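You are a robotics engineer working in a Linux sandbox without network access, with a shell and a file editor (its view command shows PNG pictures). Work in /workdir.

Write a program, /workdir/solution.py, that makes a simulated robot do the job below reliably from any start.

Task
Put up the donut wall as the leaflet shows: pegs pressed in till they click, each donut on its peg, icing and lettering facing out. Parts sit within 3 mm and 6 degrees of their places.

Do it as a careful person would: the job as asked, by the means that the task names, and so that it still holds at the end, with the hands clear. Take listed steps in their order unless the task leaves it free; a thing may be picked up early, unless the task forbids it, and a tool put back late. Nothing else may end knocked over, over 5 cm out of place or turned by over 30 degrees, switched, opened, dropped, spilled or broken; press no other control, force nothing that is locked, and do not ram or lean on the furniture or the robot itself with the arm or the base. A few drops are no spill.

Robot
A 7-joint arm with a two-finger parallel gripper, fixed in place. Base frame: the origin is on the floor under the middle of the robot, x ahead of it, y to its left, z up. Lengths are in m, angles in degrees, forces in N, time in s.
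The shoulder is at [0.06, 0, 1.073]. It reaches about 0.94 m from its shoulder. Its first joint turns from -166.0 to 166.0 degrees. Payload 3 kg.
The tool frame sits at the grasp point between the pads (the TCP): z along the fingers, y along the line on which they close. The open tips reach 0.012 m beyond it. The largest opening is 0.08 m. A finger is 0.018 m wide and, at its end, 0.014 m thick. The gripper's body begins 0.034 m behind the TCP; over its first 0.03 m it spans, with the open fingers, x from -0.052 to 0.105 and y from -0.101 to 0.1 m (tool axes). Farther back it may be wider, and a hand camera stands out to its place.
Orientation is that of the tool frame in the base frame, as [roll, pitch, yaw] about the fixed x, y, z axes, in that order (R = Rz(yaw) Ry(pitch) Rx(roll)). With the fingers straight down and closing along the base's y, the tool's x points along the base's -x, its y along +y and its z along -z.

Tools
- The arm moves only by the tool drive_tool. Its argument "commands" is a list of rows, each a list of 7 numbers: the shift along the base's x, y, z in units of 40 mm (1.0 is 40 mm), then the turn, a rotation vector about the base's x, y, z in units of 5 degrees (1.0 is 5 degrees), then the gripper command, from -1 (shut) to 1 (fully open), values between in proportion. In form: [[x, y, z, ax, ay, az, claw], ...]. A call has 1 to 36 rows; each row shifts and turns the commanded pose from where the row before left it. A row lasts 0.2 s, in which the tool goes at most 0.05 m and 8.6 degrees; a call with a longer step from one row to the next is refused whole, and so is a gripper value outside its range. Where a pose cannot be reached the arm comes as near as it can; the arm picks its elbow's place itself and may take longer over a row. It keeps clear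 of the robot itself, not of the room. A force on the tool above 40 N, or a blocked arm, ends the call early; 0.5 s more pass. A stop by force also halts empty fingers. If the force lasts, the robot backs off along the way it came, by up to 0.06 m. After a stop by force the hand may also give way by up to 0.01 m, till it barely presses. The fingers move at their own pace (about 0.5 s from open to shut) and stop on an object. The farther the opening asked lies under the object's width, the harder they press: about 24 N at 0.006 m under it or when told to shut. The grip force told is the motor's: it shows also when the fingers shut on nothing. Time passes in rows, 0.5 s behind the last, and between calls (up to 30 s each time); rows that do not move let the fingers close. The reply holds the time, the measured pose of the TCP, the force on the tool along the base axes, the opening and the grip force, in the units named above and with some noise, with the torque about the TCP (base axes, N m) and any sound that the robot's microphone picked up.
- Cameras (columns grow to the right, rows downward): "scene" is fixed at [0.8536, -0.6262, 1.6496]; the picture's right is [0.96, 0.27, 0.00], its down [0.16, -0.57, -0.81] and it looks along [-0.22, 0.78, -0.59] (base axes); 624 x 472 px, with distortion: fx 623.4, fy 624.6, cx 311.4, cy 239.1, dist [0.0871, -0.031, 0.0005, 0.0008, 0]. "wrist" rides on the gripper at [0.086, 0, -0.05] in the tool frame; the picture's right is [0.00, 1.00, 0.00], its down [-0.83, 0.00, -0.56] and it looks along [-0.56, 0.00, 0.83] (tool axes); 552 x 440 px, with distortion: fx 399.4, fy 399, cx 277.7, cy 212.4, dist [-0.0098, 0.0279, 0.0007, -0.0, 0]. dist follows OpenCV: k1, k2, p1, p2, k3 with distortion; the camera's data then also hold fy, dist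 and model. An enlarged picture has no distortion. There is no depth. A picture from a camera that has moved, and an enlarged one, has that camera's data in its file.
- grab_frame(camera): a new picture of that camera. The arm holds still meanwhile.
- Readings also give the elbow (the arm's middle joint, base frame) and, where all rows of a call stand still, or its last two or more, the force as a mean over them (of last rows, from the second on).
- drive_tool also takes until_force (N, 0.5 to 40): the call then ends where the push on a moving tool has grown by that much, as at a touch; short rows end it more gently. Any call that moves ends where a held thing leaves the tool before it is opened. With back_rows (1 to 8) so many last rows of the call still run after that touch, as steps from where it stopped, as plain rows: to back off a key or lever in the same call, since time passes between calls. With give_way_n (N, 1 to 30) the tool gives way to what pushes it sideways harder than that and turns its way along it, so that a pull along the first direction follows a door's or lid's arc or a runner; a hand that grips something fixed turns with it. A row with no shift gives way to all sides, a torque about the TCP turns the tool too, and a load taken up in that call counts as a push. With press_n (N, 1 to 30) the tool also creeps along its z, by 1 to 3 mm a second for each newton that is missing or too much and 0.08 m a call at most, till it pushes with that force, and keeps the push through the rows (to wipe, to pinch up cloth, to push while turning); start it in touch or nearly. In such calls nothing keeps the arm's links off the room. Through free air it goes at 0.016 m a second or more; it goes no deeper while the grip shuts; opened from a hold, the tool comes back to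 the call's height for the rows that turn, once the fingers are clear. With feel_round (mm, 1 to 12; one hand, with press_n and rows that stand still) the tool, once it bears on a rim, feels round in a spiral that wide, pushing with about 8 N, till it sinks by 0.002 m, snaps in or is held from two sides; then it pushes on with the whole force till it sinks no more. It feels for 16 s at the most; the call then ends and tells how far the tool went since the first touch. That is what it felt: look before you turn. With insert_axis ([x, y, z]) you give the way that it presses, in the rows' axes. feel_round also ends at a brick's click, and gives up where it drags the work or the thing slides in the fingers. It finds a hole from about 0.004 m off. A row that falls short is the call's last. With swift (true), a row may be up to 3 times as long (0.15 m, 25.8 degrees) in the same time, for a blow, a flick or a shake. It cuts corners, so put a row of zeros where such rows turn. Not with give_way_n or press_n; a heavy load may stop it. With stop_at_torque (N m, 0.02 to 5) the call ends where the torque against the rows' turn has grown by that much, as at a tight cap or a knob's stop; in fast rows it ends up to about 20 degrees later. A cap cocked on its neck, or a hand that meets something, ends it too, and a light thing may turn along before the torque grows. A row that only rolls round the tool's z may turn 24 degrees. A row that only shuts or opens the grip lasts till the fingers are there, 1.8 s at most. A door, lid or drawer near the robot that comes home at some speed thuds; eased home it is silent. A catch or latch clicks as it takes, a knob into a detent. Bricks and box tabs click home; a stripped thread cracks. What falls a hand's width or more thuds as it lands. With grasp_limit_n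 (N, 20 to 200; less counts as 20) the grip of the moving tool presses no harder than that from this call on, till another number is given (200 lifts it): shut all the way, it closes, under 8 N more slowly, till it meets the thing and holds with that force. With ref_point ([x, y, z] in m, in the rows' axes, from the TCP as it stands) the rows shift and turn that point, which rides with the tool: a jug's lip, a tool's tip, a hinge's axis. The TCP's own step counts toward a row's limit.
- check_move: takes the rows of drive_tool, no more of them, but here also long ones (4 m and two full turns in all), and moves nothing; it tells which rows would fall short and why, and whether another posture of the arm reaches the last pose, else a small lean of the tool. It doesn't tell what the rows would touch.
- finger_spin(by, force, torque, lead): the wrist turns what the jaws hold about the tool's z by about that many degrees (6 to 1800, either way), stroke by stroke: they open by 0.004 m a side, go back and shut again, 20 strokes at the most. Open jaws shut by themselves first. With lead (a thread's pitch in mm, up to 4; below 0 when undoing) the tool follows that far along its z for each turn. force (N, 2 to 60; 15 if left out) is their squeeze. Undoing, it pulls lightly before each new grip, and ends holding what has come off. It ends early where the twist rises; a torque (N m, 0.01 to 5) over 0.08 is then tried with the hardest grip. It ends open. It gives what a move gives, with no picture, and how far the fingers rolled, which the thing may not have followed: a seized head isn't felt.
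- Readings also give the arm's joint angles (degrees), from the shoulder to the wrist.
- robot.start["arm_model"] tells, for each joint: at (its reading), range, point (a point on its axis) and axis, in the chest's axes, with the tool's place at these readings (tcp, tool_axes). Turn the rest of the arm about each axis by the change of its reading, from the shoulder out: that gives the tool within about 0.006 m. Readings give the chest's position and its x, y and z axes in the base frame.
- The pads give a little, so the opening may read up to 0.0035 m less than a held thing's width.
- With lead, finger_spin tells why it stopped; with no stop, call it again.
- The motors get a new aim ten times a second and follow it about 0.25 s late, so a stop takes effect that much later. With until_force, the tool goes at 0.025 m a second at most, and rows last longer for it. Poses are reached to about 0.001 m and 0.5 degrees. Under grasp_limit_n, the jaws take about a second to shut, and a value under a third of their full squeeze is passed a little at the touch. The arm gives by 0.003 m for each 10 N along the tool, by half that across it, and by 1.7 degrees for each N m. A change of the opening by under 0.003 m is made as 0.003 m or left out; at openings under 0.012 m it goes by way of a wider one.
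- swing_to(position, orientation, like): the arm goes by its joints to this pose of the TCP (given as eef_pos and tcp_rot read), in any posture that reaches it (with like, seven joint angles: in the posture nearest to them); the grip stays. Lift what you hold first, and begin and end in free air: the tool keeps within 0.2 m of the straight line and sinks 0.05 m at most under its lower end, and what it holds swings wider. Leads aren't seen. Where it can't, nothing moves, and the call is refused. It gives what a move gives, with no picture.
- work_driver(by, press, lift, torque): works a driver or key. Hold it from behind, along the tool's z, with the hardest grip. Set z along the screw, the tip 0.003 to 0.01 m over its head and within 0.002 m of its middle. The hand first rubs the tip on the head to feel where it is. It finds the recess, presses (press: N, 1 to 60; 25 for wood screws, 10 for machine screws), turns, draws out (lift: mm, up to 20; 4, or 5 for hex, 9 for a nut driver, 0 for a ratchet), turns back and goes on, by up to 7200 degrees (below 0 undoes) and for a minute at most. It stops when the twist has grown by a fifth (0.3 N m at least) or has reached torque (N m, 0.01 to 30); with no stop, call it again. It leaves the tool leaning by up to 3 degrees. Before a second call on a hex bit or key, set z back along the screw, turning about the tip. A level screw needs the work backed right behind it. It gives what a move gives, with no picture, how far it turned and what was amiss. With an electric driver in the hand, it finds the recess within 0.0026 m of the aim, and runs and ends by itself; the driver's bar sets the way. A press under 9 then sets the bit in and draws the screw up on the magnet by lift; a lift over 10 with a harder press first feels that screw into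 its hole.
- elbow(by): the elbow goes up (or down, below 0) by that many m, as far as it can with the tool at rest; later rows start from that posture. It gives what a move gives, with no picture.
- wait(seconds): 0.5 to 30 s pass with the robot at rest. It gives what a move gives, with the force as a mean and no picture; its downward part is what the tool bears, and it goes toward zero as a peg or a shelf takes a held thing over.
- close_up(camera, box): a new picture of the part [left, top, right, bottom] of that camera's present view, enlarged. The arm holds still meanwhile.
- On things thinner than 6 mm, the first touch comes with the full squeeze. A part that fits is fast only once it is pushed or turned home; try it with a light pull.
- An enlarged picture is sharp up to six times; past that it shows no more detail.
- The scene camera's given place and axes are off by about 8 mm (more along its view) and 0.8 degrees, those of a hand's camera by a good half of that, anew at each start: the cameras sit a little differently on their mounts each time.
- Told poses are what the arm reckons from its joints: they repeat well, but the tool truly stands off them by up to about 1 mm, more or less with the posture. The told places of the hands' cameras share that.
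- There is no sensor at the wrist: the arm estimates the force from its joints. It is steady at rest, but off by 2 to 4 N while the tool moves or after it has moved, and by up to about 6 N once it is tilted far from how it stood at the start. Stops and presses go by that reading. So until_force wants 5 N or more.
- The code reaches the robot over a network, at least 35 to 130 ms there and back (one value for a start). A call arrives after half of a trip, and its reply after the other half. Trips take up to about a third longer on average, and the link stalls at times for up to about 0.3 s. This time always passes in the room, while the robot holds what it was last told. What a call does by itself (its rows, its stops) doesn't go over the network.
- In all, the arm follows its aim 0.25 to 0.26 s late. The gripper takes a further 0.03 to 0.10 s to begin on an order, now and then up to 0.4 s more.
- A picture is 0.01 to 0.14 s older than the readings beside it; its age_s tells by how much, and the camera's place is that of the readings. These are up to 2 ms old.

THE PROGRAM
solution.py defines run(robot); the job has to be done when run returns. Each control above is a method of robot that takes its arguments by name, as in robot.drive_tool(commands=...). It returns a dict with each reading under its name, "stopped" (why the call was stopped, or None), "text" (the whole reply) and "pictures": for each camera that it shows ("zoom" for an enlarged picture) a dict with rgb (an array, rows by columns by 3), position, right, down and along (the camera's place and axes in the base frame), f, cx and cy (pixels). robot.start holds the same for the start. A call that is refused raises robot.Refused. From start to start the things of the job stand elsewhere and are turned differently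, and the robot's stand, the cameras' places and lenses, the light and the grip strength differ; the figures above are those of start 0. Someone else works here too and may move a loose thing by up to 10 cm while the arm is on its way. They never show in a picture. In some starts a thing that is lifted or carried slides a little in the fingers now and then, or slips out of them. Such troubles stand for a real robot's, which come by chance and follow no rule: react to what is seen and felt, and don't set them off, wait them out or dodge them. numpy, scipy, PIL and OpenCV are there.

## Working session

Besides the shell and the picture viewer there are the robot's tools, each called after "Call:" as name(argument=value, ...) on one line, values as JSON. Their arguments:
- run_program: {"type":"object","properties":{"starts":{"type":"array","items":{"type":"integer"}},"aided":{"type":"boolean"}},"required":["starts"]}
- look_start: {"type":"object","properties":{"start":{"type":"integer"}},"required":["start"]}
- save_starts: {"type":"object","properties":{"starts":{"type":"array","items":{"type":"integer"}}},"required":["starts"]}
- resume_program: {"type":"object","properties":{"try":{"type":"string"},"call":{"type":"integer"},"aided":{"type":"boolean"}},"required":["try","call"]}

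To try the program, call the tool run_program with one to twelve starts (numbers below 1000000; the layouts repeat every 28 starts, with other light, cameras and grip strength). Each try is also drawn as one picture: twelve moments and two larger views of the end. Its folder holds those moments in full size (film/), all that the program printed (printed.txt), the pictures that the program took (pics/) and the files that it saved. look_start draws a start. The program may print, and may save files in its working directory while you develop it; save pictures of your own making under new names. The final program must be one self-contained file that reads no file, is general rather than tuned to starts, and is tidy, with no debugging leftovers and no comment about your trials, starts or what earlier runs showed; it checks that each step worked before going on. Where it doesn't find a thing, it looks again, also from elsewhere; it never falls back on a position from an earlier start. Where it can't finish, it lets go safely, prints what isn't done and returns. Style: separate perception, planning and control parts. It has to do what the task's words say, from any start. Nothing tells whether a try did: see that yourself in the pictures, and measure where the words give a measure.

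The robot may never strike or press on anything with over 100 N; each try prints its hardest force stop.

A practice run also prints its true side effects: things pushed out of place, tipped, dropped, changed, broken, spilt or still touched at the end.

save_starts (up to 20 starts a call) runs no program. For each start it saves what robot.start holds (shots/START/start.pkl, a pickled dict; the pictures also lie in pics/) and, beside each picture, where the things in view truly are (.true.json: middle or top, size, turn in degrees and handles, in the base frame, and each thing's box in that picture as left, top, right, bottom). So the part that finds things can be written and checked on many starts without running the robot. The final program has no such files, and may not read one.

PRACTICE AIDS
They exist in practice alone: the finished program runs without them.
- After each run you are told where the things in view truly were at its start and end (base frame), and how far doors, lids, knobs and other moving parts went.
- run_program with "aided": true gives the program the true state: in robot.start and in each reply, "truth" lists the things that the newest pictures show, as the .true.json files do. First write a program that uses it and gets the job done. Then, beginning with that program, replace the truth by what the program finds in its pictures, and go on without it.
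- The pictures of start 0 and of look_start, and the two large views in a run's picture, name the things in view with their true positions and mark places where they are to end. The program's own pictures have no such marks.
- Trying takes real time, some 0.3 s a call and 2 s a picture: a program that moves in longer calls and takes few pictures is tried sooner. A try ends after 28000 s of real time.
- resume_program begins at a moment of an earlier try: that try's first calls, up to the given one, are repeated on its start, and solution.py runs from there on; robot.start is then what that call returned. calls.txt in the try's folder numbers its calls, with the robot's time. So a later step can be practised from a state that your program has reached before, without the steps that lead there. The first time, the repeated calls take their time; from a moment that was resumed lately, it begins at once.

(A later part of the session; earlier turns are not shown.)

```bash
cd /workdir; cat src/d1_arm.py src/d2_bench.py dev/dbg.py dev/run_dev.py
```

```text
# ------------------------------------------------------------------------------------------------
# Control: the arm
# ------------------------------------------------------------------------------------------------
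class Dropped(Trouble):
    """The held thing has left the fingers."""


# What the hand carries: its boxes and the direction to keep up, in the tool frame; a check that it
# is still there; and the tool's pose at which it was taken.
Load = collections.namedtuple("Load", "boxes up present origin", defaults=((), None, None, None))


class Arm:
    """Moves the robot and keeps track of its commanded pose, its grip and what it has heard."""

    def __init__(self, robot, room):
        self.robot, self.room = robot, room
        self.reading = robot.start
        self.aim = self.tool
        self.width, self.load = 0.08, Load()
        self.mount, self.gain = np.eye(4), np.ones(3)
        self.clicked = False
        self.random = np.random.default_rng(0)

    @property
    def tool(self):
        rotation = Rotation.from_euler("xyz", self.reading["tcp_rot"], degrees=True)
        return pose(rotation.as_matrix(), self.reading["eef_pos"])

    @property
    def joints(self):
        return np.radians(self.reading["joint angles"])

    @property
    def opening(self):
        return self.reading["opening"]

    @property
    def squeeze(self):
        return self.reading["grip_force"]

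    @property
    def alarmed(self):
        """Whether the last call was cut short since the grip went slack."""
        return "left the tool" in (self.reading["stopped"] or "")

    def _note(self, reading):
        self.reading = reading
        self.clicked |= any("heard" in line and ("snap" in line or "click" in line) for line in reading["text"].splitlines())
        if reading["stopped"]:
            self.aim = self.tool
        if self.load.present and (self.alarmed or self.opening < 0.005 or self.squeeze < 0.4) and not self.load.present():
            self.load = Load()
            raise Dropped("it slipped out of the fingers")

    def _drive(self, steps, **options):
        """Runs rows of (shift, rotation vector). Returns whether all of them ran."""
        claw = float(np.clip(self.width / 0.04 - 1, -1, 1))
        rows = [[*map(float, way / 0.04), *map(float, twist / 5), claw] for way, twist in steps]
        for first in range(0, len(rows), 36):
            self._note(self.robot.drive_tool(commands=rows[first:first + 36], **options))
            if self.reading["stopped"]:
                return False
        return True

    def toward(self, goal, speed=0.15, **options):
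        """Moves the commanded pose in a straight line to the goal. Returns whether it got there."""
        for _ in range(4):
            way, twist = difference(self.aim, goal)
            rows = max(np.linalg.norm(way) / (0.2 * speed), np.linalg.norm(twist) / min(7.0, 60 * speed))
            shares = np.ones(1 + int(rows)) if rows < 2 else np.r_[0.3, 0.7, np.ones(int(rows)), 0.6, 0.2]
            self.aim = goal
            if self._drive([(way * share, twist * share) for share in shares / shares.sum()], **options):
                return True
            if not self.alarmed:
                break
        return False

    def move(self, goal, speed=0.15):
        """A move through free air, which has to arrive."""
        self.toward(goal, speed)
        distance, angle = apart(self.tool, goal)
        if distance > 0.008 or angle > 4:
            self.aim = self.tool
            raise Trouble("the arm did not get to where it was sent")

    def arrive(self, goal, speed=0.08, point=(0, 0, 0)):
        """A move through free air that brings this point of the tool exactly to its place."""
        self.move(goal, speed)
        for _ in range(2):
            miss = carry(goal, point) - carry(self.tool, point)
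            if np.linalg.norm(miss) < 0.0007:
                break
            self.toward(shift(0.7 * miss) @ self.aim, speed)
        if apart(self.aim, self.tool)[0] > 0.002:
            self.aim = self.tool

    def press(self, newtons, axis, feel=None):
        """Pushes along the axis, if asked feeling round for a hole first."""
        options = {"feel_round": feel} if feel else {}
        self._drive([(np.zeros(3), np.zeros(3))] * 10, press_n=newtons, insert_axis=list(map(float, axis)), **options)
        self.aim = self.tool

    def grip(self, width, newtons=200):
        self.width = width
        self._drive([(np.zeros(3), np.zeros(3))], grasp_limit_n=newtons)

    def rest(self, seconds):
        self._note(self.robot.wait(seconds=seconds))

    def _swing(self, joints, splits=2):
        tool = forward(joints)[0]
        with warnings.catch_warnings():
            warnings.simplefilter("ignore")
            angles = Rotation.from_matrix(tool[:3, :3]).as_euler("xyz", degrees=True)
        try:
            reading = self.robot.swing_to(position=place(tool).tolist(), orientation=angles.tolist(),
                                          like=np.degrees(joints).tolist())
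        except self.robot.Refused:
            return splits > 0 and self._swing((self.joints + joints) / 2, splits - 1) and self._swing(joints, splits - 1)
        self.aim = tool
        self._note(reading)
        return not reading["stopped"]

    def get_clear(self):
        """Draws the hand back along its fingers, or lifts it, if it is close to something."""
        tools = [self.tool, self.tool @ shift(0, 0, -0.06), shift(0, 0, 0.06) @ self.tool]
        here, back, up = self.room.hand_gap(tools, self.opening, self.load.boxes, but=["unseen"])
        if here < 0.008 and max(back, up) > here:
            self.toward(tools[1] if back > min(up, 0.008) else tools[2], 0.05, until_force=15)

    def travel(self, goal):
        """Goes to a posture by a route that keeps clear of the room, and a load low over the table."""
        for margin, detour in ((0.035, 0.03), (0.025, 0.07), (0.025, 0.15), (0.025, 9), (0.015, 9), (0.015, 9)):
            held = self.opening, self.load.boxes, self.load.up
            route = self.room.route(self.joints, goal, held, margin, detour if self.load.boxes else 9, self.random)
            if route is None:
                self.get_clear()
                continue
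            stops = [self.joints]
            for node in route:
                stops += list(np.linspace(stops[-1], node, 2 + int(joint_distance(stops[-1], node) / 1.3))[1:])
            if all(self._swing(stop) for stop in stops[1:]):
                return
        raise Trouble("found no way for the arm")

    def look(self):
        return Picture(self.robot.grab_frame(camera="wrist")["pictures"]["wrist"], self.mount, self.gain, self.opening)


# ------------------------------------------------------------------------------------------------
# Control: looking and handling
# ------------------------------------------------------------------------------------------------
SURVEY = {"left": (-0.05, 0.30), "right": (-0.08, -0.27), "front": (-0.15, 0.0), "behind": (0.12, 0.16),
          "far left": (-0.08, 0.46), "far right": (-0.15, -0.40)}
SCREENS = ("foot", "board", "board holder", "leaflet", "letters", "hung sign", "hung donuts", "load")


class Bench:
    """The table and what is known to be on it; finds things, takes them and puts them down."""

    def __init__(self, robot):
        self.room = Room()
        self.arm = Arm(robot, self.room)
        self.table = None
        self.mishaps = []

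    def look(self, but=()):
        """A picture in which the big things that are known, but for those named, count as hiding the view."""
        picture = self.arm.look()
        things = {**self.room.things, "load": [box.moved(picture.tool) for box in self.arm.load.boxes]}
        return picture.behind([box for name in SCREENS if name not in but for box in things.get(name, [])], 0.003)

    def begin(self, options, sequel=lambda option: option):
        """Goes to the beginning of the best option, and returns that option or None."""
        option = self.room.choose(options, self.arm.joints, sequel)
        if option:
            self.arm.travel(option.joints)
        return option

    def view(self, target, azimuths, elevations, distance, but=()):
        """A picture of the target from the handiest of these directions, or None."""
        for further in (0, 0.06, 0.14):
            if self.begin(views(self.room, target, azimuths, elevations, distance + further)):
                return self.look(but)
        return None

    def close_views(self, target, distance, elevations=(62, 72, 50), but=()):
        """Pictures of the target, each from another side."""
        azimuths = heading(target - SHOULDER) + np.array([-45, 45, -20, 20, 0, -70, 70, -100, 100, -135, 135, 180])
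        for _ in range(3):
            picture = len(azimuths) and self.view(target, azimuths, elevations, distance, but)
            if not picture:
                return
            yield picture
            askew = np.abs(np.sin(np.radians(azimuths - heading(target - picture.eye))))
            azimuths = azimuths[np.argsort(-askew)][:np.sum(askew > 0.6)]

    def survey(self, first, but=(), everywhere=True):
        """Wide pictures of the table: of the parts named first, then of the others, then from other sides."""
        names = list(first) + [name for name in SURVEY if name not in first and everywhere]
        for side, distance in ((0, 0.52), (50, 0.42))[:1 + everywhere]:
            for name in names:
                target = carry(self.table, (*SURVEY[name], 0))
                azimuths = heading(target - SHOULDER) + np.array([side, -side, side + 25, -side - 25])
                picture = self.view(target, azimuths, (78, 70, 62, 54), distance, but)
                if picture:
                    yield picture

    def on_table(self, thing):
        return self.room.inside(place(thing)) > -0.015

    def mishaps_at(self, thing):
        """How often something went wrong at the place of this thing."""
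        return sum(apart(thing, other)[0] < 0.02 for other in self.mishaps)

    def descend(self, tool, width):
        """Brings the open fingers round a thing; raises if they meet something on the way."""
        arm = self.arm
        arm.width = width
        arm.move(tool @ shift(0, 0, -0.03))
        if not arm.toward(tool, 0.05, until_force=9):
            arm.move(arm.tool @ shift(0, 0, -0.04))
            raise Trouble("the fingers met something")
        arm.arrive(tool)

    def hold(self, boxes, present, upright=False):
        """Notes that the things in these boxes are now in the hand."""
        back = inverse(self.arm.tool)
        self.arm.load = Load([box.moved(back) for box in boxes], back[:3, 2] if upright else None, present, self.arm.tool)

    def pinch(self, tool, width, thickness, boxes, upright=False):
        """Takes hold of a rigid thing of this thickness."""
        arm = self.arm
        self.descend(tool, width)
        arm.grip(0)
        if abs(arm.opening - thickness) > 0.004:
            self.let_go(width, 0.06)
            raise Trouble("the fingers missed their hold")
        self.hold(boxes, lambda: arm.opening > 0.005, upright)

    def let_go(self, width, back):
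        """Opens the fingers and draws the hand back along them."""
        self.arm.load = Load()
        self.arm.grip(width)
        self.arm.move(self.arm.aim @ shift(0, 0, -back))

    def set_down(self, tool):
        """Lowers the held thing from above this pose of the tool till it stands, and lets go of it."""
        self.arm.toward(shift(0, 0, -0.002) @ tool, 0.05, until_force=6)
        self.let_go(min(self.arm.opening + 0.022, 0.08), 0.06)

    def put_back(self):
        """Returns the held thing to where it was taken; failing that, sets it down where it is."""
        arm, origin = self.arm, self.arm.load.origin
        try:
            if self.begin([Option(0, [shift(0, 0, 0.05) @ origin, origin])]):
                arm.arrive(shift(0, 0, 0.03) @ origin)
        finally:
            if arm.load.boxes:
                self.set_down(shift(0, 0, (place(origin) - place(arm.tool))[2]) @ arm.tool)

    def free_places(self, hold, boxes):
        """The ways to set a thing down on bare table. The hold and its boxes are given from the spot that it is to go on."""
        picture = next(self.survey(["front"]), None)
        if not picture:
            raise Trouble("found no view of the table")
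        clearance = clearance_in(picture)
        boxes = boxes + [box.moved(hold) for box in finger_boxes(0.07)[::3]]
        outline = np.concatenate([box.filled(0.012) for box in boxes])
        options = []
        for spot in carry(self.table, grid(np.r_[-0.26:-0.1:0.02], np.r_[-0.42:0.36:0.02], [0])):
            for yaw in range(0, 360, 20) if clearance(spot) > 0.03 else ():
                thing = shift(spot) @ turn(Z, yaw)
                space = clearance(carry(thing, outline)).min()
                if space > 0.012:
                    cost = 40 * max(0.035 - space, 0) + 3 * abs(np.linalg.norm((spot - SHOULDER)[:2]) - 0.52)
                    options.append(Option(cost, [shift(0, 0, 0.06) @ thing @ hold, thing @ hold], thing))
        options = sorted(options, key=lambda option: option.cost)[:300]
        return [option for option in options
                if self.room.hand_gap(option.tools, 0.07, but=("table", "unseen")).min() > 0.015]

    def put_down(self, option):
        """Sets the held thing down in one of the free places."""
        if not self.begin([option]):
            raise Trouble("found no way to put a thing down")
        self.arm.move(shift(0, 0, 0.025) @ option.tools[1])
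        self.set_down(option.tools[1])
import json, io, contextlib
class Spy:
    """wraps the robot: keeps truth and an index of pictures"""
    def __init__(s,robot):
        s._r=robot; s.start=robot.start; s.Refused=robot.Refused; s.n=0; s.index=[]; s.truth=list(robot.start.get('truth',[])); s.tag=''; s.last=robot.start; s.pics=0
    def __getattr__(s,name):
        f=getattr(s._r,name)
        def call(**kw):
            s.n+=1
            if name=='swing_to' and s.drops>0 and s.arm.load.boxes and s.where().startswith('hang_donut>begin') and s.rng.random()<0.55:
                s.drops-=1; q=s.arm.joints+s.rng.uniform(0.15,1)*(np.radians(kw['like'])-s.arm.joints); T=forward(q)[0]
                s._r.swing_to(position=place(T).tolist(),orientation=Rotation.from_matrix(T[:3,:3]).as_euler('xyz',degrees=True).tolist(),like=np.degrees(q).tolist())
                s._r.drive_tool(commands=[[0,0,0,0,0,0,0.6]]*2); s._r.wait(seconds=1); r=s._r.drive_tool(commands=[[0,0,0,0,0,0,s.arm.width/0.04-1]]*2); s.n+=3
                r['grip_force']=0.0; s.last=r; s.log('## INJECT %s %s'%(carry(inverse(s.arm.room.middle),place(T)).round(3),r['text'].count('thud'))); return r
            try: r=f(**kw)
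            except s.Refused as e: s.log('%d REFUSED %s %s'%(s.n,name,e)); raise
            if 'eef_pos' in r:
                s.last=r
                extra=[l for l in r['text'].splitlines() if l.startswith(('heard','the tool went'))]
                s.log('%d %s %s t %.0f p %s F %s op %.4f g %.1f q %s %s %s'%(s.n,name,{k:v for k,v in kw.items() if k not in('commands','position','orientation','like','insert_axis')} or '',r['time'],r['eef_pos'],r['force'],r['opening'],r['grip_force'],np.round(r['joint angles']).astype(int).tolist(),(r['stopped'] or '')[:70],extra or ''))
            if r.get('pictures'):
                s.truth=r.get('truth',[]); s.pics+=1
                s.index.append(dict(n=s.n,tag=s.where(),kind=list(r['pictures'])[0],opening=s.last['opening'],truth=s.truth,mount=s.arm.mount.tolist(),gain=np.array(s.arm.gain).tolist()))
                json.dump(s.index,open('index.json','w'))
                s.log('%d PIC #%d %s'%(s.n,s.pics-1,s.where()))
                if kw.get('camera')=='scene':
                    for t in s.truth:
                        if 'ring donut' in t['name'] and t['centre'][2]<0.815: s.log('## LIES %s %s tilt %s'%(t['name'][:5],carry(inverse(s.arm.room.middle),t['centre']).round(3),t['tilt']))
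            return r
        return call
    arm=None; drops=0; rng=np.random.default_rng(1)
    def where(s):
        import traceback
        return '>'.join(f.name+(':%d'%f.lineno)*0 for f in traceback.extract_stack() if f.name not in('call','where','look','run','<module>','<lambda>','attempt','do','<genexpr>','<listcomp>','true_up') and 'solution' in f.filename)
    def log(s,t):
        with open('log.txt','a') as f: f.write(t+'\n')
    def things(s,name): return [t for t in s.truth if name in t['name']]
def run(robot):
    robot=Spy(robot); job=Job(robot); robot.arm=job.arm
    import builtins
    robot.drops=6; robot.rng=np.random.default_rng(int(abs(robot.start['eef_pos'][0])*1e5))
    globals()['print']=lambda *a: robot.log('## '+' '.join(str(x) for x in a))
    np.set_printoptions(precision=4,suppress=True)
    try: job.do()
    except Exception as e:
        import traceback; robot.log('## FAIL '+traceback.format_exc()); builtins.print('FAIL',repr(e))
    json.dump(dict(foot=job.foot.tolist()),open('state.json','w'))
    robot.wait(seconds=3); robot.grab_frame(camera='scene'); job.look()
```

```bash
cd /workdir; sed -n 1,330p src/d3_job.py
```

```text
# ------------------------------------------------------------------------------------------------
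# Control: the job
# ------------------------------------------------------------------------------------------------
WALL = ("board", "foot")


class Job(Bench):
    """The leaflet's steps. Each raises Trouble if it did not work, and can then be tried again."""

    def __init__(self, robot):
        super().__init__(robot)
        self.foot = self.board = self.sign = self.peg_holder = None
        self.standing_pegs, self.loose_donuts = [], []
        self.board_up = self.sign_up = False
        self.pegs_in, self.donuts_on = set(), set()
        self.hole_offsets, self.flaws = [], []

    @property
    def seat(self):
        """Where the board stands in the foot."""
        return self.foot @ shift(SLOT_X, 0, FOOT[2] - SLOT[2])

    @property
    def ahead(self):
        return heading(self.foot[:, 0])

    # The foot ------------------------------------------------------------------------------------
    def find_the_foot(self):
        arm = self.arm
        arm.move(shift(0, 0, max(1.15 - place(arm.tool)[2], 0)) @ arm.tool)
        for distance, azimuth in itertools.product((0.62, 0.48), (40, 5, 75, -25, 105, -55)):
            picture = self.view(SHOULDER * (1, 1, 0) + distance * bearing(azimuth) + TABLE_Z * Z, [azimuth], [74, 66], 0.58,
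                                but=["foot"])
            foot = picture and find_foot(picture)
            if foot is not None:
                self.note_foot(foot)
                if self.table is None:
                    self.table, arm.gain = self.foot, white_balance([picture], foot)
                    self.room.furnish(self.table)
                return
        raise Missing("the marble foot was not found")

    def note_foot(self, foot):
        self.foot = standing(*place(foot)[:2], heading(foot[:, 0]))
        self.room.things["foot"] = [Box.on(self.foot, FOOT)]

    def calibrate_camera(self):
        pictures = []
        for azimuths, elevations, distance, roll in CALIBRATION_VIEWS:
            options = [Option(0.2 * (i + j) + 0.01 * abs(twist),
                              [viewpoint(carry(self.foot, FOOT[2] * Z), self.ahead + azimuth, elevation, distance, roll + twist)])
                       for i, azimuth in enumerate(azimuths) for j, elevation in enumerate(elevations) for twist in either_way(30)]
            if self.begin([option for option in options if self.room.hand_gap(option.tools, 0.08)[0] > 0.02]):
                pictures.append(self.look(but=["foot"]))
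        foot, mount, support = calibrate(pictures, self.foot) if len(pictures) > 2 else (None, None, 0)
        if support < 0.75:
            self.find_the_foot()
            raise Trouble("the camera could not be calibrated on the foot")
        self.arm.mount, self.arm.gain = mount, white_balance(pictures, foot)
        self.note_foot(foot)

    # The board -----------------------------------------------------------------------------------
    def find_the_board(self):
        for picture in self.survey(["left"], but=["board", "board holder"]):
            board = find_board(picture)
            if board is not None:
                self.note_board(board)
                self.room.expect_unseen(0.06)
                return
        raise Missing("the board was not found")

    def note_board(self, board):
        self.board = board
        self.room.things["board"] = board_boxes(board)
        if apart(board, self.seat)[0] > 0.05:
            self.room.things["board holder"] = [Box.on(board @ shift(0, 0, -0.008), BOARD_HOLDER)]

    def see_board(self):
        """Measures the board from close by, wherever it stands."""
        picture = self.view(carry(self.board, 0.12 * Z), heading(self.board[:, 0]) + np.array(either_way(25, 45)), (50, 60),
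                            0.36, but=[*WALL, "board holder"])
        if picture and apart(self.board, self.seat)[0] < 0.05:
            board = fit_wall(picture, self.seat, range(len(HOLES)), (), 0.8)
            board = fit_board(picture, self.board) if board is None else board
        else:
            board = picture and find_board(picture)
        if board is None:
            self.find_the_board()
            raise Trouble("the board is not where it was")
        self.note_board(board)

    def board_ways(self, hold):
        """The options for bringing the board so held into the slot, by either corner."""
        return [Option(0, [self.seat @ stage @ hold for stage in [shift(0, 0, 0.03) @ corner_first(side)[0], np.eye(4)]], side)
                for side in (1, -1)]

    def take_board(self):
        arm, later = self.arm, self.room.supposing(board=[])
        option = self.begin(grasps(self.room, self.board, BOARD_HOLDS, 0.05, 0.06, 0.05),
                            lambda option: later.choose(self.board_ways(option.hold), option.joints))
        if not option:
            raise Trouble("the board is out of reach")
        self.look()  # DEV
        self.pinch(option.tools[1], 0.05, BOARD[0], board_boxes(self.board), upright=True)
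        hold = inverse(self.board) @ arm.tool
        self.room.things["board"] = []
        arm.move(shift(0, 0, 0.05) @ arm.aim, speed=0.08)
        return hold

    def slot_board(self, hold, side):
        """Lowers the held board into the slot. Returns how far above its seat it comes to bear."""
        arm = self.arm
        stages = [self.seat @ stage @ hold for stage in corner_first(side)]
        arm.arrive(stages[0])
        if all(arm.toward(stage, 0.02, until_force=14) for stage in stages[1:]):
            if arm.toward(shift(0, 0, -0.008) @ self.seat @ hold, 0.02, until_force=8):
                return np.inf
        print("board miss", (place(inverse(self.seat) @ arm.tool @ inverse(hold)) * 1000).round(1))  # DEV
        return place(inverse(self.seat) @ arm.tool @ inverse(hold))[2]

    def board_seated(self):
        way, twist = difference(np.eye(4), inverse(self.seat) @ self.board)
        print("board seen", (way * 1000).round(1), twist.round(1))  # DEV
        return np.linalg.norm(way[:2]) < 0.008 and way[2] < 0.004 and abs(twist[0]) < 1.2

    def put_up_board(self):
        arm = self.arm
        self.note_board(self.board)
        self.see_board()
        if not self.board_seated():
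            hold, tried = self.take_board(), []
            for _ in range(4):
                option = self.begin([way._replace(cost=5 * tried.count(way.hold)) for way in self.board_ways(hold)])
                if not option:
                    raise Trouble("the slot is out of reach")
                if not shows_foot(self.look(but=["foot"]), self.foot):
                    self.put_back()
                    self.note_board(self.board)
                    self.find_the_foot()
                    self.calibrate_camera()
                    raise Trouble("the foot is not where it was")
                if self.slot_board(hold, option.hold) < 0.017:
                    break
                tried.append(option.hold)
                arm.move(shift(0, 0, 0.05) @ arm.tool, speed=0.08)
            else:
                raise Trouble("the board did not go into the slot")
            self.note_board(arm.tool @ inverse(hold))
            self.let_go(0.05, 0.06)
            self.see_board()
            if not self.board_seated():
                raise Trouble("the board is not down in the slot")
        self.board_up = True
        self.note_wall(self.seat)

    # The wall as it stands -----------------------------------------------------------------------
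    def note_wall(self, board):
        """Takes over how the seated board leans, and enters what is on it."""
        self.board = self.seat @ turn(Y, np.clip(lean_of(board), -ROCK, ROCK))
        self.room.things.update({
            "board": board_boxes(self.board),
            "hung sign": [Box.on(self.board @ shift(0, 0, BOARD[2]), SIGN)] * self.sign_up,
            "hung pegs": [peg_box(on_wall(self.board, index)) for index in self.pegs_in],
            "hung donuts": [box for index in self.donuts_on for box in donut_boxes(donut_place(self.board, index))]})

    def see_wall(self, picture):
        """The board's pose as this picture has it."""
        board = fit_wall(picture, self.board, set(range(len(HOLES))) - self.pegs_in, self.pegs_in - self.donuts_on)
        if board is None:
            raise Trouble("the board is not where it was")
        print("wall", (place(inverse(self.seat) @ board) * 1000).round(1), difference(np.eye(4), inverse(self.seat) @ board)[1].round(1))  # DEV
        self.note_wall(board)
        return board

    def wall_views(self, sides):
        """Pictures of the wall from the front and so far to the sides, in all of which the board is at self.board."""
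        pictures, boards = [], []
        for side in sides:
            picture = self.view(carry(self.seat, (-0.02, 0, 0.135)), self.ahead + side + np.array(either_way(10, 20)),
                                (45, 53, 61), 0.32, but=[*WALL, "hung sign", "hung donuts"])
            if picture:
                boards.append(self.see_wall(picture.behind(self.room.things["hung sign"] + self.room.things["hung donuts"])))
                pictures.append(picture)
        if not pictures:
            raise Trouble("found no view of the wall")
        self.note_wall(self.seat @ turn(Y, np.mean([lean_of(board) for board in boards])))
        return [aligned(picture, board, self.board) for picture, board in zip(pictures, boards)]

    def for_the_hand(self, board):
        """Where the hand finds the board that the camera shows at this pose, going by the pegs that went in."""
        return board @ shift(0, *np.median(self.hole_offsets + [(0, 0.0012)], 0))

    # The sign ------------------------------------------------------------------------------------
    def find_the_sign(self, everywhere=True):
        """Finds the sign and which way it faces. Returns whether that worked."""
        for sign in itertools.chain([self.sign], map(find_sign, self.survey(["left", "behind", "front"], everywhere=everywhere))):
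            if sign is None or not self.on_table(sign):
                continue
            self.note_sign(sign)
            across = heading(sign[:, 0]) + (180 if sign[:2, 0] @ (place(sign) - SHOULDER)[:2] < 0 else 0)
            for sides in ([0, 180, 30, -30, 150, -150], [180, 45, -45, 135, -135]):
                picture = self.view(carry(sign, 0.02 * Z), across + np.array(sides), (55, 65, 42), 0.22)
                for close in (find_sign(picture), fit_sign(picture, sign)) if picture else ():
                    facing = None if close is None else lettering(picture, close)
                    if facing is not None:
                        self.note_sign(facing)
                        return True
        self.note_sign(None)
        return False

    def note_sign(self, sign):
        self.sign = sign
        self.room.things["sign"] = [] if sign is None else [Box.on(sign, SIGN)]

    def sign_way(self, hold):
        return [Option(0, [self.seat @ shift(0, 0, BOARD[2] + rise) @ hold for rise in (0.04, 0)])]

    def sign_grasp(self, room, sign):
        """The grasp that takes the sign from this pose straight to its tab, or None."""
        return room.choose(grasps(room, sign, SIGN_HOLDS, 0.05, 0.06, 0.05), self.arm.joints,
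                           lambda option: room.choose(self.sign_way(option.hold), option.joints))

    def take_sign(self, option, width):
        """Returns the hold in which the sign ends up."""
        arm = self.arm
        arm.travel(option.joints)
        sign = fit_sign(self.look(), self.sign, [0.003, 0.003, 0, 0, 0, 1], 0.005)
        if sign is None:
            raise Trouble("the sign is not where it was")
        tool = sign @ option.hold
        sign = pinched(sign, tool)
        self.pinch(tool, width, SIGN[0], [Box.on(sign, SIGN)], upright=True)
        hold = inverse(sign) @ arm.tool
        self.room.things["sign"] = []
        arm.move(shift(0, 0, 0.05) @ arm.aim, speed=0.1)
        return hold

    def fetch_sign(self):
        """Brings the sign to a handier spot, if it can be reached at all."""
        for width, back in ((0.075, 0.06), (0.07, 0.05), (0.062, 0.04)):
            option = self.room.choose(grasps(self.room, self.sign, SIGN_FETCHES, width, back, 0.05), self.arm.joints)
            if option:
                hold = inverse(pinched(np.eye(4), option.hold)) @ option.hold
                later = self.room.supposing(board=board_boxes(self.seat), sign=[])
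                spot = self.room.choose(self.free_places(hold, [Box.on(np.eye(4), SIGN)]), option.joints,
                                        lambda spot: self.sign_grasp(later, spot.hold))
                if not spot:
                    raise Trouble("found no free place for the sign")
                self.take_sign(option, width)
                self.put_down(spot)
                self.note_sign(spot.hold)
                return

    def ready_sign(self):
        """Fetches the sign beforehand if the board, once it is up, would be in the way."""
        if self.find_the_sign(everywhere=False) and not self.sign_grasp(self.room.supposing(board=board_boxes(self.seat)), self.sign):
            self.fetch_sign()

    def sign_error(self, pictures):
        """How far the sign is off its place on the tab, or None if it is not there."""
        home = self.board @ shift(0, 0, BOARD[2])
        sign = fit_hung_sign(pictures, home)
        print("sign seen", sign is not None and [part.round(4) for part in difference(np.eye(4), inverse(home) @ sign)])  # DEV
        return None if sign is None else apart(sign, home)

    def put_up_sign(self):
        arm = self.arm
        if not self.find_the_sign():
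            raise Missing("the sign was not found")
        option = self.sign_grasp(self.room, self.sign)
        if not option:
            self.fetch_sign()
            raise Trouble("the sign is out of reach")
        hold = self.take_sign(option, 0.05)
        option = self.begin(self.sign_way(hold))
        if not option:
            raise Trouble("the tab is out of reach")
        picture = self.look(but=["load"])  # DEV
        held = fit_sign(picture, picture.tool @ inverse(hold), [0, 0.004, 0.004, 6, 0, 0], 0.006)  # DEV
        print("sign in hand", held is not None and [part.round(4) for part in difference(np.eye(4), hold @ inverse(picture.tool) @ held)])  # DEV
        seated = option.tools[1]
        arm.arrive(shift(0, 0, TAB[2] + 0.005) @ seated)
        arm.toward(shift(0, 0, -0.004) @ seated, 0.02, until_force=7)
        for feel in (3, 6):
            print("sign miss", (difference(seated, arm.tool)[0] * 1000).round(1))  # DEV
            if difference(seated, arm.tool)[0][2] > 0.006:
                arm.press(8, -Z, feel)
        if difference(seated, arm.tool)[0][2] > 0.008:
            arm.move(shift(0, 0, 0.03) @ arm.tool, speed=0.05)
            raise Trouble("the sign did not go onto the tab")
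        self.sign_up = True
        self.note_sign(None)
        self.note_wall(self.board)
        self.let_go(0.05, 0.06)
        self.sign_error(self.wall_views([0]))

    # The pegs ------------------------------------------------------------------------------------
    def find_the_pegs(self):
        for holder in itertools.chain([self.peg_holder], map(find_peg_holder, self.survey(["left", "front"]))):
            if holder is None or not self.on_table(holder):
                continue
            for picture in itertools.islice(self.close_views(carry(holder, 0.03 * Z), 0.25), 2):
                close = find_peg_holder(picture)
                if close is not None:
                    seats = [close @ shift(seat) for seat in PEG_SEATS]
                    self.peg_holder = close
                    self.note_pegs([seat for seat in seats if shows_peg(picture, seat) is not False])
                    self.room.expect_unseen(0.022)
                    return
        raise Missing("the pegs were not found")

    def note_pegs(self, pegs):
        self.standing_pegs = pegs
        self.room.things["pegs"] = [Box.on(self.peg_holder, PEG_HOLDER)] + [peg_box(peg) for peg in pegs]

    def take_peg(self):
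        """Returns the hold, and the pegs that are left. Till they are noted again, none counts as known."""
        arm = self.arm
        if not self.standing_pegs:
            self.find_the_pegs()
        options = []
        for peg in self.standing_pegs:
            rank = 8 * carry(inverse(self.foot), place(peg))[1] + 3 * self.mishaps_at(peg)
            options += [option._replace(cost=option.cost + rank, hold=(peg, option.hold))
                        for option in grasps(self.room, peg, PEG_HOLDS, 0.03, 0.055, 0.03)]
        option = self.begin(options)
        if not option:
            raise Trouble("no peg is within reach")
```

```bash
cd /workdir; sed -n 331,650p src/d3_job.py
```

```text
        (guess, hold), pegs, self.standing_pegs = option.hold, self.standing_pegs, []
        self.mishaps.append(guess)
        peg = fit_peg(self.look(), guess, 0.003, 0)
        if peg is None:
            raise Trouble("the peg is not where it was")
        self.pinch(peg @ hold, 0.03, 2 * PEG_RADIUS, [peg_box(peg)])
        hold = upright_hold(inverse(peg) @ arm.tool)
        arm.move(shift(0, 0, 0.02) @ arm.aim, speed=0.04)
        arm.move(shift(0, 0, 0.055) @ arm.aim)
        return hold, [other for other in pegs if other is not guess]

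    def push_home(self, hole, hold, feel):
        """Presses the held peg into the hole. Returns whether it is fast; if not, it is out again."""
        arm, axis = self.arm, -hole[:3, 2]
        near, touching = (hole @ shift(0, 0, PEG_TENON + gap) @ hold for gap in (0.008, 0))
        arm.arrive(near, point=place(inverse(hold)))
        arm.clicked = False
        arm.toward(touching, 0.02)
        arm.press(8, axis, feel)
        for newtons in (10, 13):
            if not arm.clicked:
                arm.press(newtons, axis)
        print("peg", arm.clicked, (place(inverse(hole) @ arm.tool @ inverse(hold)) * 1000).round(1))  # DEV
        if arm.clicked:
            return True
        home = carry(inverse(hole), place(arm.tool @ inverse(hold)))[2] < 0
        if home:
            arm.toward(shift(-0.004 * axis) @ arm.tool, 0.02)
        return not arm.toward(near, 0.02, until_force=6 if home else 14) and home

    def press_peg(self, index):
        arm = self.arm
        hold, others = self.take_peg()
        option = self.begin([Option(0, [on_wall(self.seat, index, out) @ hold for out in (0.06, 0)])])
        if not option:
            raise Trouble("the hole is out of reach")
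        for feel in (3, 5, 7):
            picture = self.look(but=[*WALL, "load"])
            held = fit_peg(picture, picture.tool @ inverse(hold), 0.002, 0)  # DEV
            print("peg in hand", held is not None and (place(hold @ inverse(picture.tool) @ held) * 1000).round(1))  # DEV
            board = self.see_wall(picture.behind([box.moved(picture.tool) for box in arm.load.boxes]))
            hole = pose(on_wall(self.seat @ turn(Y, ROCK / 2), index)[:3, :3], place(on_wall(self.for_the_hand(board), index)))
            if self.push_home(hole, hold, feel):
                break
            arm.move(option.tools[0])
        else:
            raise Trouble("the peg did not click in")
        self.hole_offsets.append(carry(inverse(board), place(arm.tool @ inverse(hold)))[1:] - HOLES[index])
        self.pegs_in.add(index)
        self.note_pegs(others)
        self.note_wall(self.board)
        arm.toward(shift(0.002 * hole[:3, 2]) @ arm.tool, 0.02)
        self.let_go(0.03, 0.08)

    # The donuts ----------------------------------------------------------------------------------
    def note_donuts(self, donuts):
        self.loose_donuts = donuts
        self.room.things["donuts"] = [box for _, donut in donuts for box in donut_boxes(donut)]

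    def see_donuts(self, picture):
        """Takes in the loose donuts that the picture shows, and forgets those that it shows to be gone."""
        def gone(face, donut):
            return (picture.shows(carry(donut, grid([-0.03, 0.03], [-0.03, 0.03], [0]))).all()
                    and picture.looks_down_on(place(donut)) and face_of(picture, donut) != face)

        seen = [item for item in find_donuts(picture, [donut for _, donut in self.loose_donuts]) if self.on_table(item[1])]
        self.note_donuts(seen + [(face, donut) for face, donut in self.loose_donuts
                                 if all(apart(donut, other)[0] > 0.035 for _, other in seen) and not gone(face, donut)])
        return seen

    def other_donuts(self, donut):
        return [(face, other) for face, other in self.loose_donuts if apart(other, donut)[0] > 0.02]

    def measure_donut(self, face, guess):
        """The loose donut as two close pictures show it, and one of the pictures; or None if it is not there."""
        pictures = []
        for picture in self.close_views(place(guess), 0.16, (48, 58, 38, 68)):
            near = [donut for other, donut in self.see_donuts(picture) if other == face and apart(donut, guess)[0] < 0.02]
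            if near:
                pictures, guess = pictures + [picture], near[0]
            if len(pictures) == 2 or len(self.other_donuts(guess)) == len(self.loose_donuts):
                break
        donut, support = best_donut(pictures, guess, face) if pictures else (guess, 0)
        print("measured", face, place(donut), np.degrees(np.arccos(donut[2, 2])).round(), len(pictures), round(support, 2))  # DEV
        if support > 0.45:
            return along_axis(Z if donut[2, 2] > np.cos(np.radians(4.5)) else donut[:3, 2], place(donut)), pictures[0]
        self.note_donuts(self.other_donuts(guess))
        return None

    def find_a_donut(self, colour):
        """A loose donut of this colour, or else one that lies upside down: its face, its pose and a picture of it."""
        surveys = self.survey(["right", "front"])
        for _ in range(24):
            known = [(face, donut) for face, donut in self.loose_donuts if face in (colour, "dough")]
            if known:
                face, guess = min(known, key=lambda item: apart(item[1], shift(SHOULDER))[0] + self.mishaps_at(item[1])
                                  + (item[0] != colour))
                measured = self.measure_donut(face, guess)
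                if measured:
                    return face, *measured
            else:
                picture = next(surveys, None)
                if picture is None:
                    break
                self.see_donuts(picture)
        raise Missing(f"no {colour} donut was found")

    def donut_grasps(self, donut, picture):
        """Grasps of the donut; those that bring a fingertip down on the slate cost more."""
        others = [box for _, other in self.other_donuts(donut) for box in donut_boxes(other)]
        options = []
        for option in grasps(self.room.supposing(donuts=others), donut, DONUT_HOLDS, 0.07, 0.06, 0.06):
            tips = carry(option.tools[1], grid([-0.011, 0, 0.011], [-0.052, -0.04, -0.03, 0.03, 0.04, 0.052], [0.012]))
            low = tips[:, 2].min() < TABLE_Z + 0.008 and donut[2, 2] > 0.999
            options.append(option._replace(cost=option.cost + 12 * low * slate_share(picture, tips)))
        return options

    def clasp(self, donut, tool, width):
        """Takes gentle hold of a donut. Returns a function that tells the hold from a picture, or None if it is lost."""
        arm = self.arm
        self.descend(tool, width)
        for opening, enough in ((0.0503, 0.8), (0.049, 0.4)):
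            arm.grip(0.058, 20)
            arm.grip(opening, 20)
            squeezes = []
            for _ in range(4):
                arm.rest(0.5)
                squeezes.append(arm.squeeze)
            print("clasp", arm.opening, squeezes)  # DEV
            if np.mean(squeezes[1:]) > enough:
                break
        else:
            self.let_go(width, 0.06)
            raise Trouble("the fingers missed the donut")
        hold, first = upright_hold(inverse(donut) @ arm.tool), arm.look()

        def hold_in(picture):
            motion = slid(first, picture, hold)
            return None if motion is None else inverse(motion) @ hold

        self.hold(donut_boxes(donut), lambda: hold_in(arm.look()) is not None)
        return hold_in

    def take_donut(self, colour, donut, option):
        arm = self.arm
        arm.travel(option.joints)
        self.mishaps.append(donut)
        picture = self.look()
        again, support = fit_donut([picture], donut, colour)
        if support < 0.4 or apart(again, donut)[0] > 0.005 or face_of(picture, again) != colour:
            self.see_donuts(picture)
            raise Trouble("the donut is not where it was")
        hold_in = self.clasp(donut, option.tools[1], 0.07)
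        self.note_donuts(self.other_donuts(donut))
        arm.move(shift(0, 0, 0.06) @ arm.aim, speed=0.1)
        return hold_in

    def lay_out_donut(self, face, donut, options):
        """Takes a donut that cannot be hung as it lies, and lays it on a free spot with the icing up."""
        self.mishaps.append(donut)
        flip = turn(Y, 180 if face == "dough" else 0)
        laid = [(option, *laying(flip @ upright_hold(option.hold))) for option in options]
        laid = [option._replace(cost=option.cost + cost, hold=(over, flip @ upright_hold(option.hold))) for option, cost, over in laid]
        option = self.room.choose(laid, self.arm.joints)
        if not option:
            raise Trouble("the donut is out of reach")
        over, hold = option.hold
        spot = self.room.choose(self.free_places(over @ hold, [box.grown(0.01) for box in donut_boxes(over)]), option.joints)
        if not spot:
            raise Trouble("found no free place for the donut")
        self.take_donut(face, donut, option)
        self.put_down(spot)
        self.see_donuts(next(self.close_views(place(spot.hold), 0.25), None) or self.look())

    def donut_way(self, index, hold):
        tools = [on_wall(self.board, index, out) @ hold for out in (0.085, DONUT_STANDOFF)]
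        return [Option(0, tools)] if self.room.hand_gap(tools, 0.064, but=["hung donuts"]).min() > 0.002 else []

    def release_donut(self, peg, hold, hold_in):
        """Brings the held donut, which is round the peg or before it, to its place, and lets go of it there."""
        arm = self.arm
        arm.load = arm.load._replace(present=None)
        for _ in range(2):
            arm.arrive(peg @ shift(0, 0, DONUT_STANDOFF) @ hold, 0.04, place(inverse(hold)))
            now = hold_in(arm.look())
            if now is None or apart(inverse(now), inverse(hold))[0] < 0.001:
                break
            hold = now
        self.let_go(0.064, 0.08)

    def hang_donut(self, index):
        arm, colour = self.arm, ICINGS[index]
        face, donut, picture = self.find_a_donut(colour)
        options = self.donut_grasps(donut, picture)
        option = self.room.choose(options, arm.joints,
                                  lambda option: self.room.choose(self.donut_way(index, upright_hold(option.hold)), option.joints))
        if face == "dough" or not option:
            self.lay_out_donut(face, donut, options)
            raise Trouble("the donut had to be laid out first")
        hold_in = self.take_donut(colour, donut, option)
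        if not self.begin(self.donut_way(index, upright_hold(option.hold))):
            raise Trouble("the peg is out of reach")
        picture = self.look(but=[*WALL, "load"])
        hold = hold_in(picture)
        if hold is None:
            self.look()  # DEV
            arm.load = Load()
            raise Dropped("the donut has left the fingers")
        picture = picture.behind([box.moved(picture.tool) for box in arm.load.boxes])
        board = self.see_wall(picture)
        seen = fit_peg(picture, on_wall(board, index), 0, 3)  # DEV
        print("target peg", seen is not None and difference(np.eye(4), inverse(on_wall(board, index)) @ seen)[1].round(1))  # DEV
        peg = on_wall(self.for_the_hand(board), index)
        arm.arrive(peg @ shift(0, 0, 0.058) @ hold, point=place(inverse(hold)))
        self.release_donut(peg, hold, hold_in)
        if face_of(self.look(but=WALL), donut_place(board, index)) != colour:
            if fit_hung_donut(self.wall_views([-30, 30]), self.board, index) is None:
                raise Dropped("the donut did not stay on its peg")
        self.donuts_on.add(index)
        self.note_wall(self.board)

    # Truing up -----------------------------------------------------------------------------------
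    def move_donut(self, index, donut):
        """Takes hold of a hung donut again and brings it to its place."""
        room = self.room.supposing(**{"hung donuts": [box for other in self.donuts_on - {index}
                                                      for box in donut_boxes(donut_place(self.board, other))]})
        holds = [(cost, hold) for cost, hold in DONUT_HOLDS if hold[0, 0] > 0 and abs(hold[0, 1]) < 0.01]
        offset = inverse(on_wall(self.board, index)) @ donut
        offset = pose(turn(X, difference(np.eye(4), offset)[1][0])[:3, :3], (-DONUT_SAG, 0, offset[2, 3]))
        option = self.begin(grasps(room, on_wall(self.board, index) @ offset, holds, 0.066, 0.07, 0))
        if not option:
            raise Trouble("the hung donut is out of reach")
        peg = on_wall(self.for_the_hand(self.see_wall(self.look(but=WALL))), index)
        hold_in = self.clasp(peg @ offset, peg @ offset @ option.hold, 0.066)
        self.arm.load = Load()
        self.arm.arrive(peg @ shift(DONUT_SAG, 0, 0) @ offset @ option.hold, 0.02)
        self.release_donut(peg, option.hold, hold_in)

    def right_board(self):
        """Pushes the board upright by the end of its top middle peg."""
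        arm = self.arm
        tools = [[on_wall(self.for_the_hand(self.seat), 1, PEG_BODY + 0.012 + out) @ downward((0, 0, 0), 0) @ turn(Y, tilt)
                  for out in (0.05, 0.014, -0.002)] for tilt in either_way(15)]
        option = self.begin([Option(rank, way) for rank, way in enumerate(tools)])
        if not option:
            raise Trouble("the board is out of reach")
        arm.grip(0)
        arm.arrive(option.tools[1])
        arm.toward(option.tools[2], 0.01, until_force=9)
        arm.move(option.tools[0], speed=0.05)
        arm.grip(0.05)

    def inspect(self, allowed):
        """Measures the wall and notes its flaws. Returns the donuts that are further off than allowed."""
        pictures, astray, self.flaws = self.wall_views([-30, 30, 0]), {}, []
        if self.sign_up and self.sign_error(pictures) is None:
            self.flaws.append("the sign is not seen on its tab")
        for index in sorted(self.donuts_on):
            donut = fit_hung_donut(pictures, self.board, index)
            if donut is None:
                print("donut", index, "not seen")  # DEV
                if all(face_of(picture, donut_place(self.board, index)) != ICINGS[index] for picture in pictures):
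                    self.donuts_on.remove(index)
                continue
            way, twist = difference(np.eye(4), inverse(donut_place(self.board, index)) @ donut)
            print("donut", index, (way * 1000).round(1), twist.round(1))  # DEV
            if abs(way[2]) > allowed or abs(twist[0]) > 3.5:
                astray[index] = donut
            if abs(way[2]) > 0.003 or abs(twist[0]) > 6:
                self.flaws.append(f"donut {index + 1} is off its place")
        print("lean", round(lean_of(self.board), 2))  # DEV
        self.note_wall(self.board)
        return astray

    # The whole -----------------------------------------------------------------------------------
    def attempt(self, step, *arguments, tries=6):
        """Tries a step till it works. Returns whether it did."""
        while tries > 0:
            try:
                step(*arguments)
                return True
            except Trouble as trouble:
                print(f"{step.__name__}: {trouble}")
                tries -= 3 if isinstance(trouble, Missing) else 1
                if isinstance(trouble, Dropped):
                    self.arm.rest(2)
                    self.arm.robot.grab_frame(camera="scene")  # DEV
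                    self.look()  # DEV
            if self.arm.load.boxes:
                with contextlib.suppress(Trouble):
                    self.put_back()
        return False

    def true_up(self):
        for allowed in (0.0012, 0.0018, 0.0024, 1):
            for index in sorted(self.pegs_in - self.donuts_on):
                self.attempt(self.hang_donut, index)
            hung = len(self.donuts_on)
            astray = self.inspect(allowed)
            if allowed == 1 or not astray and len(self.donuts_on) == hung:
                break
            for index, donut in astray.items():
                self.attempt(self.move_donut, index, donut, tries=1)
        if lean_of(self.board) < -0.9 and 1 in self.pegs_in:
            self.attempt(self.right_board, tries=2)
            self.inspect(1)

    def do(self):
        if not all(self.attempt(step) for step in (self.find_the_foot, self.find_the_board, self.calibrate_camera)):
            return
        self.attempt(self.ready_sign, tries=3)
        if not self.attempt(self.put_up_board):
            return
        self.attempt(self.put_up_sign)
        for index in PEG_ORDER:
            self.attempt(self.press_peg, index)
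        self.attempt(self.true_up, tries=2)
```

```bash
cd /workdir; ls; ls dev; ls -d tries/* runs/* 2>/dev/null | tr '\n' ' ' | cut -c1-3000; cat dev/lib.py; cat dev/near.py; cat dev/drops.py; cat dev/score.py
```

```text
dev
mk.sh
pics
runs
shots
solution.py
src
start0
a.png
b.png
data.py
dbg.py
drops.py
e1.py
e2.py
e3.py
e4.py
e5.py
e6.py
e7.py
e8.py
e9.py
explib.py
g.png
g1.py
g2.png
grid.py
inhand.py
kin.py
lay.py
lib.py
m0.png
m12.png
m18.png
m24.png
m6.png
mont.py
near.py
notes.py
old_d2_job.py
run_dev.py
score.py
seg.sh
show.py
sub.py
t1.py
t10.py
t11.py
t12.py
t13.py
t14.py
t15.py
t16.py
t17.py
t18.py
t19.py
t2.py
t20.py
t21.py
t22.py
t23.py
t24.py
t25.py
t26.py
t27.py
t28.py
t29.py
t3.py
t30.py
t31.py
t32.py
t33.py
t34.py
t35.py
t36.py
t37.py
t38.py
t39.py
t4.py
t40.py
t41.py
t42.py
t43.py
t5.py
t50.py
t51.py
t52.pkl
t52.py
t53.py
t54.py
t55.py
t56.py
t57.py
t58.py
t59.py
t6.py
t60.py
t7.py
t8.py
t9.py
vis.py
x1.py
x2.py
runs/002_start1 runs/004_start16 runs/005_start16 runs/006_start16 runs/007_start16 runs/008_start16 runs/009_start16 runs/010_start16 runs/011_start16 runs/012_start16 runs/013_start0 runs/013_start1 runs/013_start2 runs/013_start3 runs/013_start4 runs/013_start5 runs/013_start6 runs/013_start7 runs/013_start8 runs/013_start9 runs/014_start5 runs/014_start8 runs/015_start10 runs/015_start11 runs/015_start12 runs/015_start13 runs/015_start14 runs/015_start15 runs/015_start17 runs/015_start18 runs/015_start19 runs/015_start20 runs/015_start21 runs/015_start22 runs/016_start12 runs/017_start12 runs/018_start12 runs/019_start28 runs/019_start29 runs/019_start30 runs/019_start31 runs/019_start32 runs/019_start33 runs/019_start34 runs/019_start35 runs/019_start36 runs/019_start37 runs/020_start33 runs/021_start36 runs/021_start37 runs/021_start38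 runs/021_start39 runs/021_start41 runs/021_start42 runs/021_start44 runs/021_start47 runs/021_start48 runs/021_start53 runs/022_start28 runs/022_start29 runs/022_start32 runs/022_start33 runs/022_start36 runs/022_start37 runs/022_start38 runs/022_start44 runs/023_start29 runs/023_start32 runs/023_start35 runs/023_start36 runs/023_start37 runs/023_start39 runs/023_start41 runs/023_start47 runs/023_start48 runs/023_start53 
import sys, json, glob, os, pickle, time
exec(''.join(open(f).read() for f in sorted(glob.glob('/workdir/src/[a-c]*.py'))))
np.set_printoptions(precision=4,suppress=True,linewidth=180)
def raw(path):
    j=json.load(open(path[:-4]+'.json')); j['rgb']=cv2.imread(path)[:,:,::-1].copy(); return j
def save(n,im):
    im=np.clip(im,0,255).astype(np.uint8); cv2.imwrite(n,im[:,:,::-1] if im.ndim==3 else im)
def tile(ims,n):
    ims=[np.clip(i if i.ndim==3 else np.dstack([i]*3),0,255).astype(np.uint8) for i in ims]
    h=max(i.shape[0] for i in ims); w=max(i.shape[1] for i in ims); o=[]
    for i in ims:
        c=np.zeros((h,w,3),np.uint8); c[:i.shape[0],:i.shape[1]]=i; o.append(c)
    while len(o)%n: o.append(o[0]*0)
    return np.vstack([np.hstack(o[k:k+n]) for k in range(0,len(o),n)])
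def label(im,t):
    im=np.ascontiguousarray(np.clip(im,0,255).astype(np.uint8)); cv2.putText(im,str(t),(3,13),0,0.45,(255,255,0),1); return im
def P(path,mount=np.eye(4),opening=0.08,gain=np.ones(3)):
    p=Picture(raw(path),mount,gain,opening); return p
def draw(pic,outline,frame,im=None,col=(0,255,0),k=1):
    im=cv2.resize(pic.rgb,None,fx=k,fy=k,interpolation=cv2.INTER_CUBIC).clip(0,255).astype(np.uint8) if im is None else im
    pts=carry(frame,outline(carry(inverse(frame),pic.eye))[:,0]); pts=pts[pic.shows(pts)]
    for u in pic.project(pts): cv2.circle(im,tuple(int(round(c*16)) for c in (u+0.5)*k-0.5),10,col,-1,cv2.LINE_AA,4)
    return im
def shots(run):
    idx=json.load(open(run+'/index.json')); fs=sorted(f for f in glob.glob(run+'/pics/*.png') if not os.path.basename(f).startswith('000'))
    fs=fs[-len(idx):]
    for i,f in zip(idx,fs): i['file']=f
    return idx
def pic_of(i,mount=None,gain=None): return P(i['file'],np.array(i['mount']) if mount is None else mount,i['opening'],np.array(i.get('gain',np.ones(3))) if gain is None else gain)
exec(open('/workdir/dev/lib.py').read())
# near.py ncols scale run:call ... shows first wrist (or scene with s suffix) picture at/after call
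ims=[]; k=float(sys.argv[2])
for a in sys.argv[3:]:
    r,n=a.split(':'); kind='scene' if n.endswith('s') else 'wrist'; n=int(n.rstrip('s'))
    S=shots('runs/'+r.replace('_','_start')); j,i=[(j,i) for j,i in enumerate(S) if i['n']>=n and i['kind']==kind][0]
    ims.append(label(cv2.resize(raw(i['file'])['rgb'],None,fx=k,fy=k,interpolation=cv2.INTER_AREA),'%s #%d c%d %s'%(r,j,i['n'],i['tag'][-28:])))
save('dev/g.png',tile(ims,int(sys.argv[1])))
import sys,re
for r in sys.argv[1:]:
    print('==',r); n=0; old=set(); last=None; cnt=0
    def out(t):
        global last,cnt
        k=re.sub(r'^\d+ ','',t)
        if k==last: cnt+=1; return
        if cnt: print('      x',cnt+1)
        cnt=0; last=k; print(' ',t[:150])
    for l in open(r+'/log.txt'):
        m=re.match(r'(\d+) (\w+)',l)
        if m: n=m.group(1)
        if l.startswith('## LIES'):
            k=l[8:].strip(); kk=re.sub(r'(\.\d\d)\d',r'\1',k)
            if kk not in old and (not k.endswith('tilt 0') or not re.search(r'0\.01[ 7]\]',k)): out(n+' LIES '+k)
            old.add(kk)
        elif l.startswith('##') and re.search(r': |INJECT|FAIL',l): out(n+' '+l[3:].strip())
        elif m and re.search('blocked|crack|above 40|force on the tool (was|is)',l): out(re.sub(r' q \[.*?\]','',l.strip()))
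    if cnt: print('      x',cnt+1)
exec(open('/workdir/dev/lib.py').read())
# errors of all parts from the last known truth
for r in sys.argv[1:]:
    I=shots(r); T=I[-1]['truth']+[t for t in I[-2]['truth']]
    def get(n): return [t for t in T if n in t['name']]
    f=get('marble foot')[0]; foot=np.array(json.load(open(r+'/state.json'))['foot'])
    yaw=heading(foot[:,0]); F=standing(*f['centre'][:2],yaw); seat=F@shift(SLOT_X,0,0.008)
    loc=lambda t,fr: carry(inverse(fr),np.array(t['centre']))*1000
    b=get('peg board')[0]; s='%s foot moved %.1f | board %s tilt %d'%(r.split('/')[-1],apart(F,foot)[0]*1000,(loc(b,seat)-(0,0,108)).round(0),b['tilt'])
    sg=get('donut sign'); s+=' | sign %s t%d'%((loc(sg[0],seat)-(0,0,221)).round(0),sg[0]['tilt']) if sg else ' no sign'
    print(s); o=''
    for k in range(6):
        home=on_wall(seat,k,DONUT_STANDOFF)
        G=[t for t in get('donut peg') if apart(shift(t['centre']),home)[0]<0.015]; D=[t for t in get('ring') if apart(shift(t['centre']),home)[0]<0.025]
        if not G: o+=' [%d NO PEG]'%k; continue
        if not D: o+=' [%d NO DONUT]'%k; continue
        d=loc(D[0],home)-loc(G[0],home); ty=(D[0]['yaw']-heading(seat[:,1])+90)%180-90
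        o+=' [%s p%d d%d y%.0f out%.1f z%.1f]'%('' if ICINGS[k] in D[0]['name'] else 'WRONG',G[0]['tilt'],D[0]['tilt'],ty,d[2],d[0])
    print('   ',o)
```

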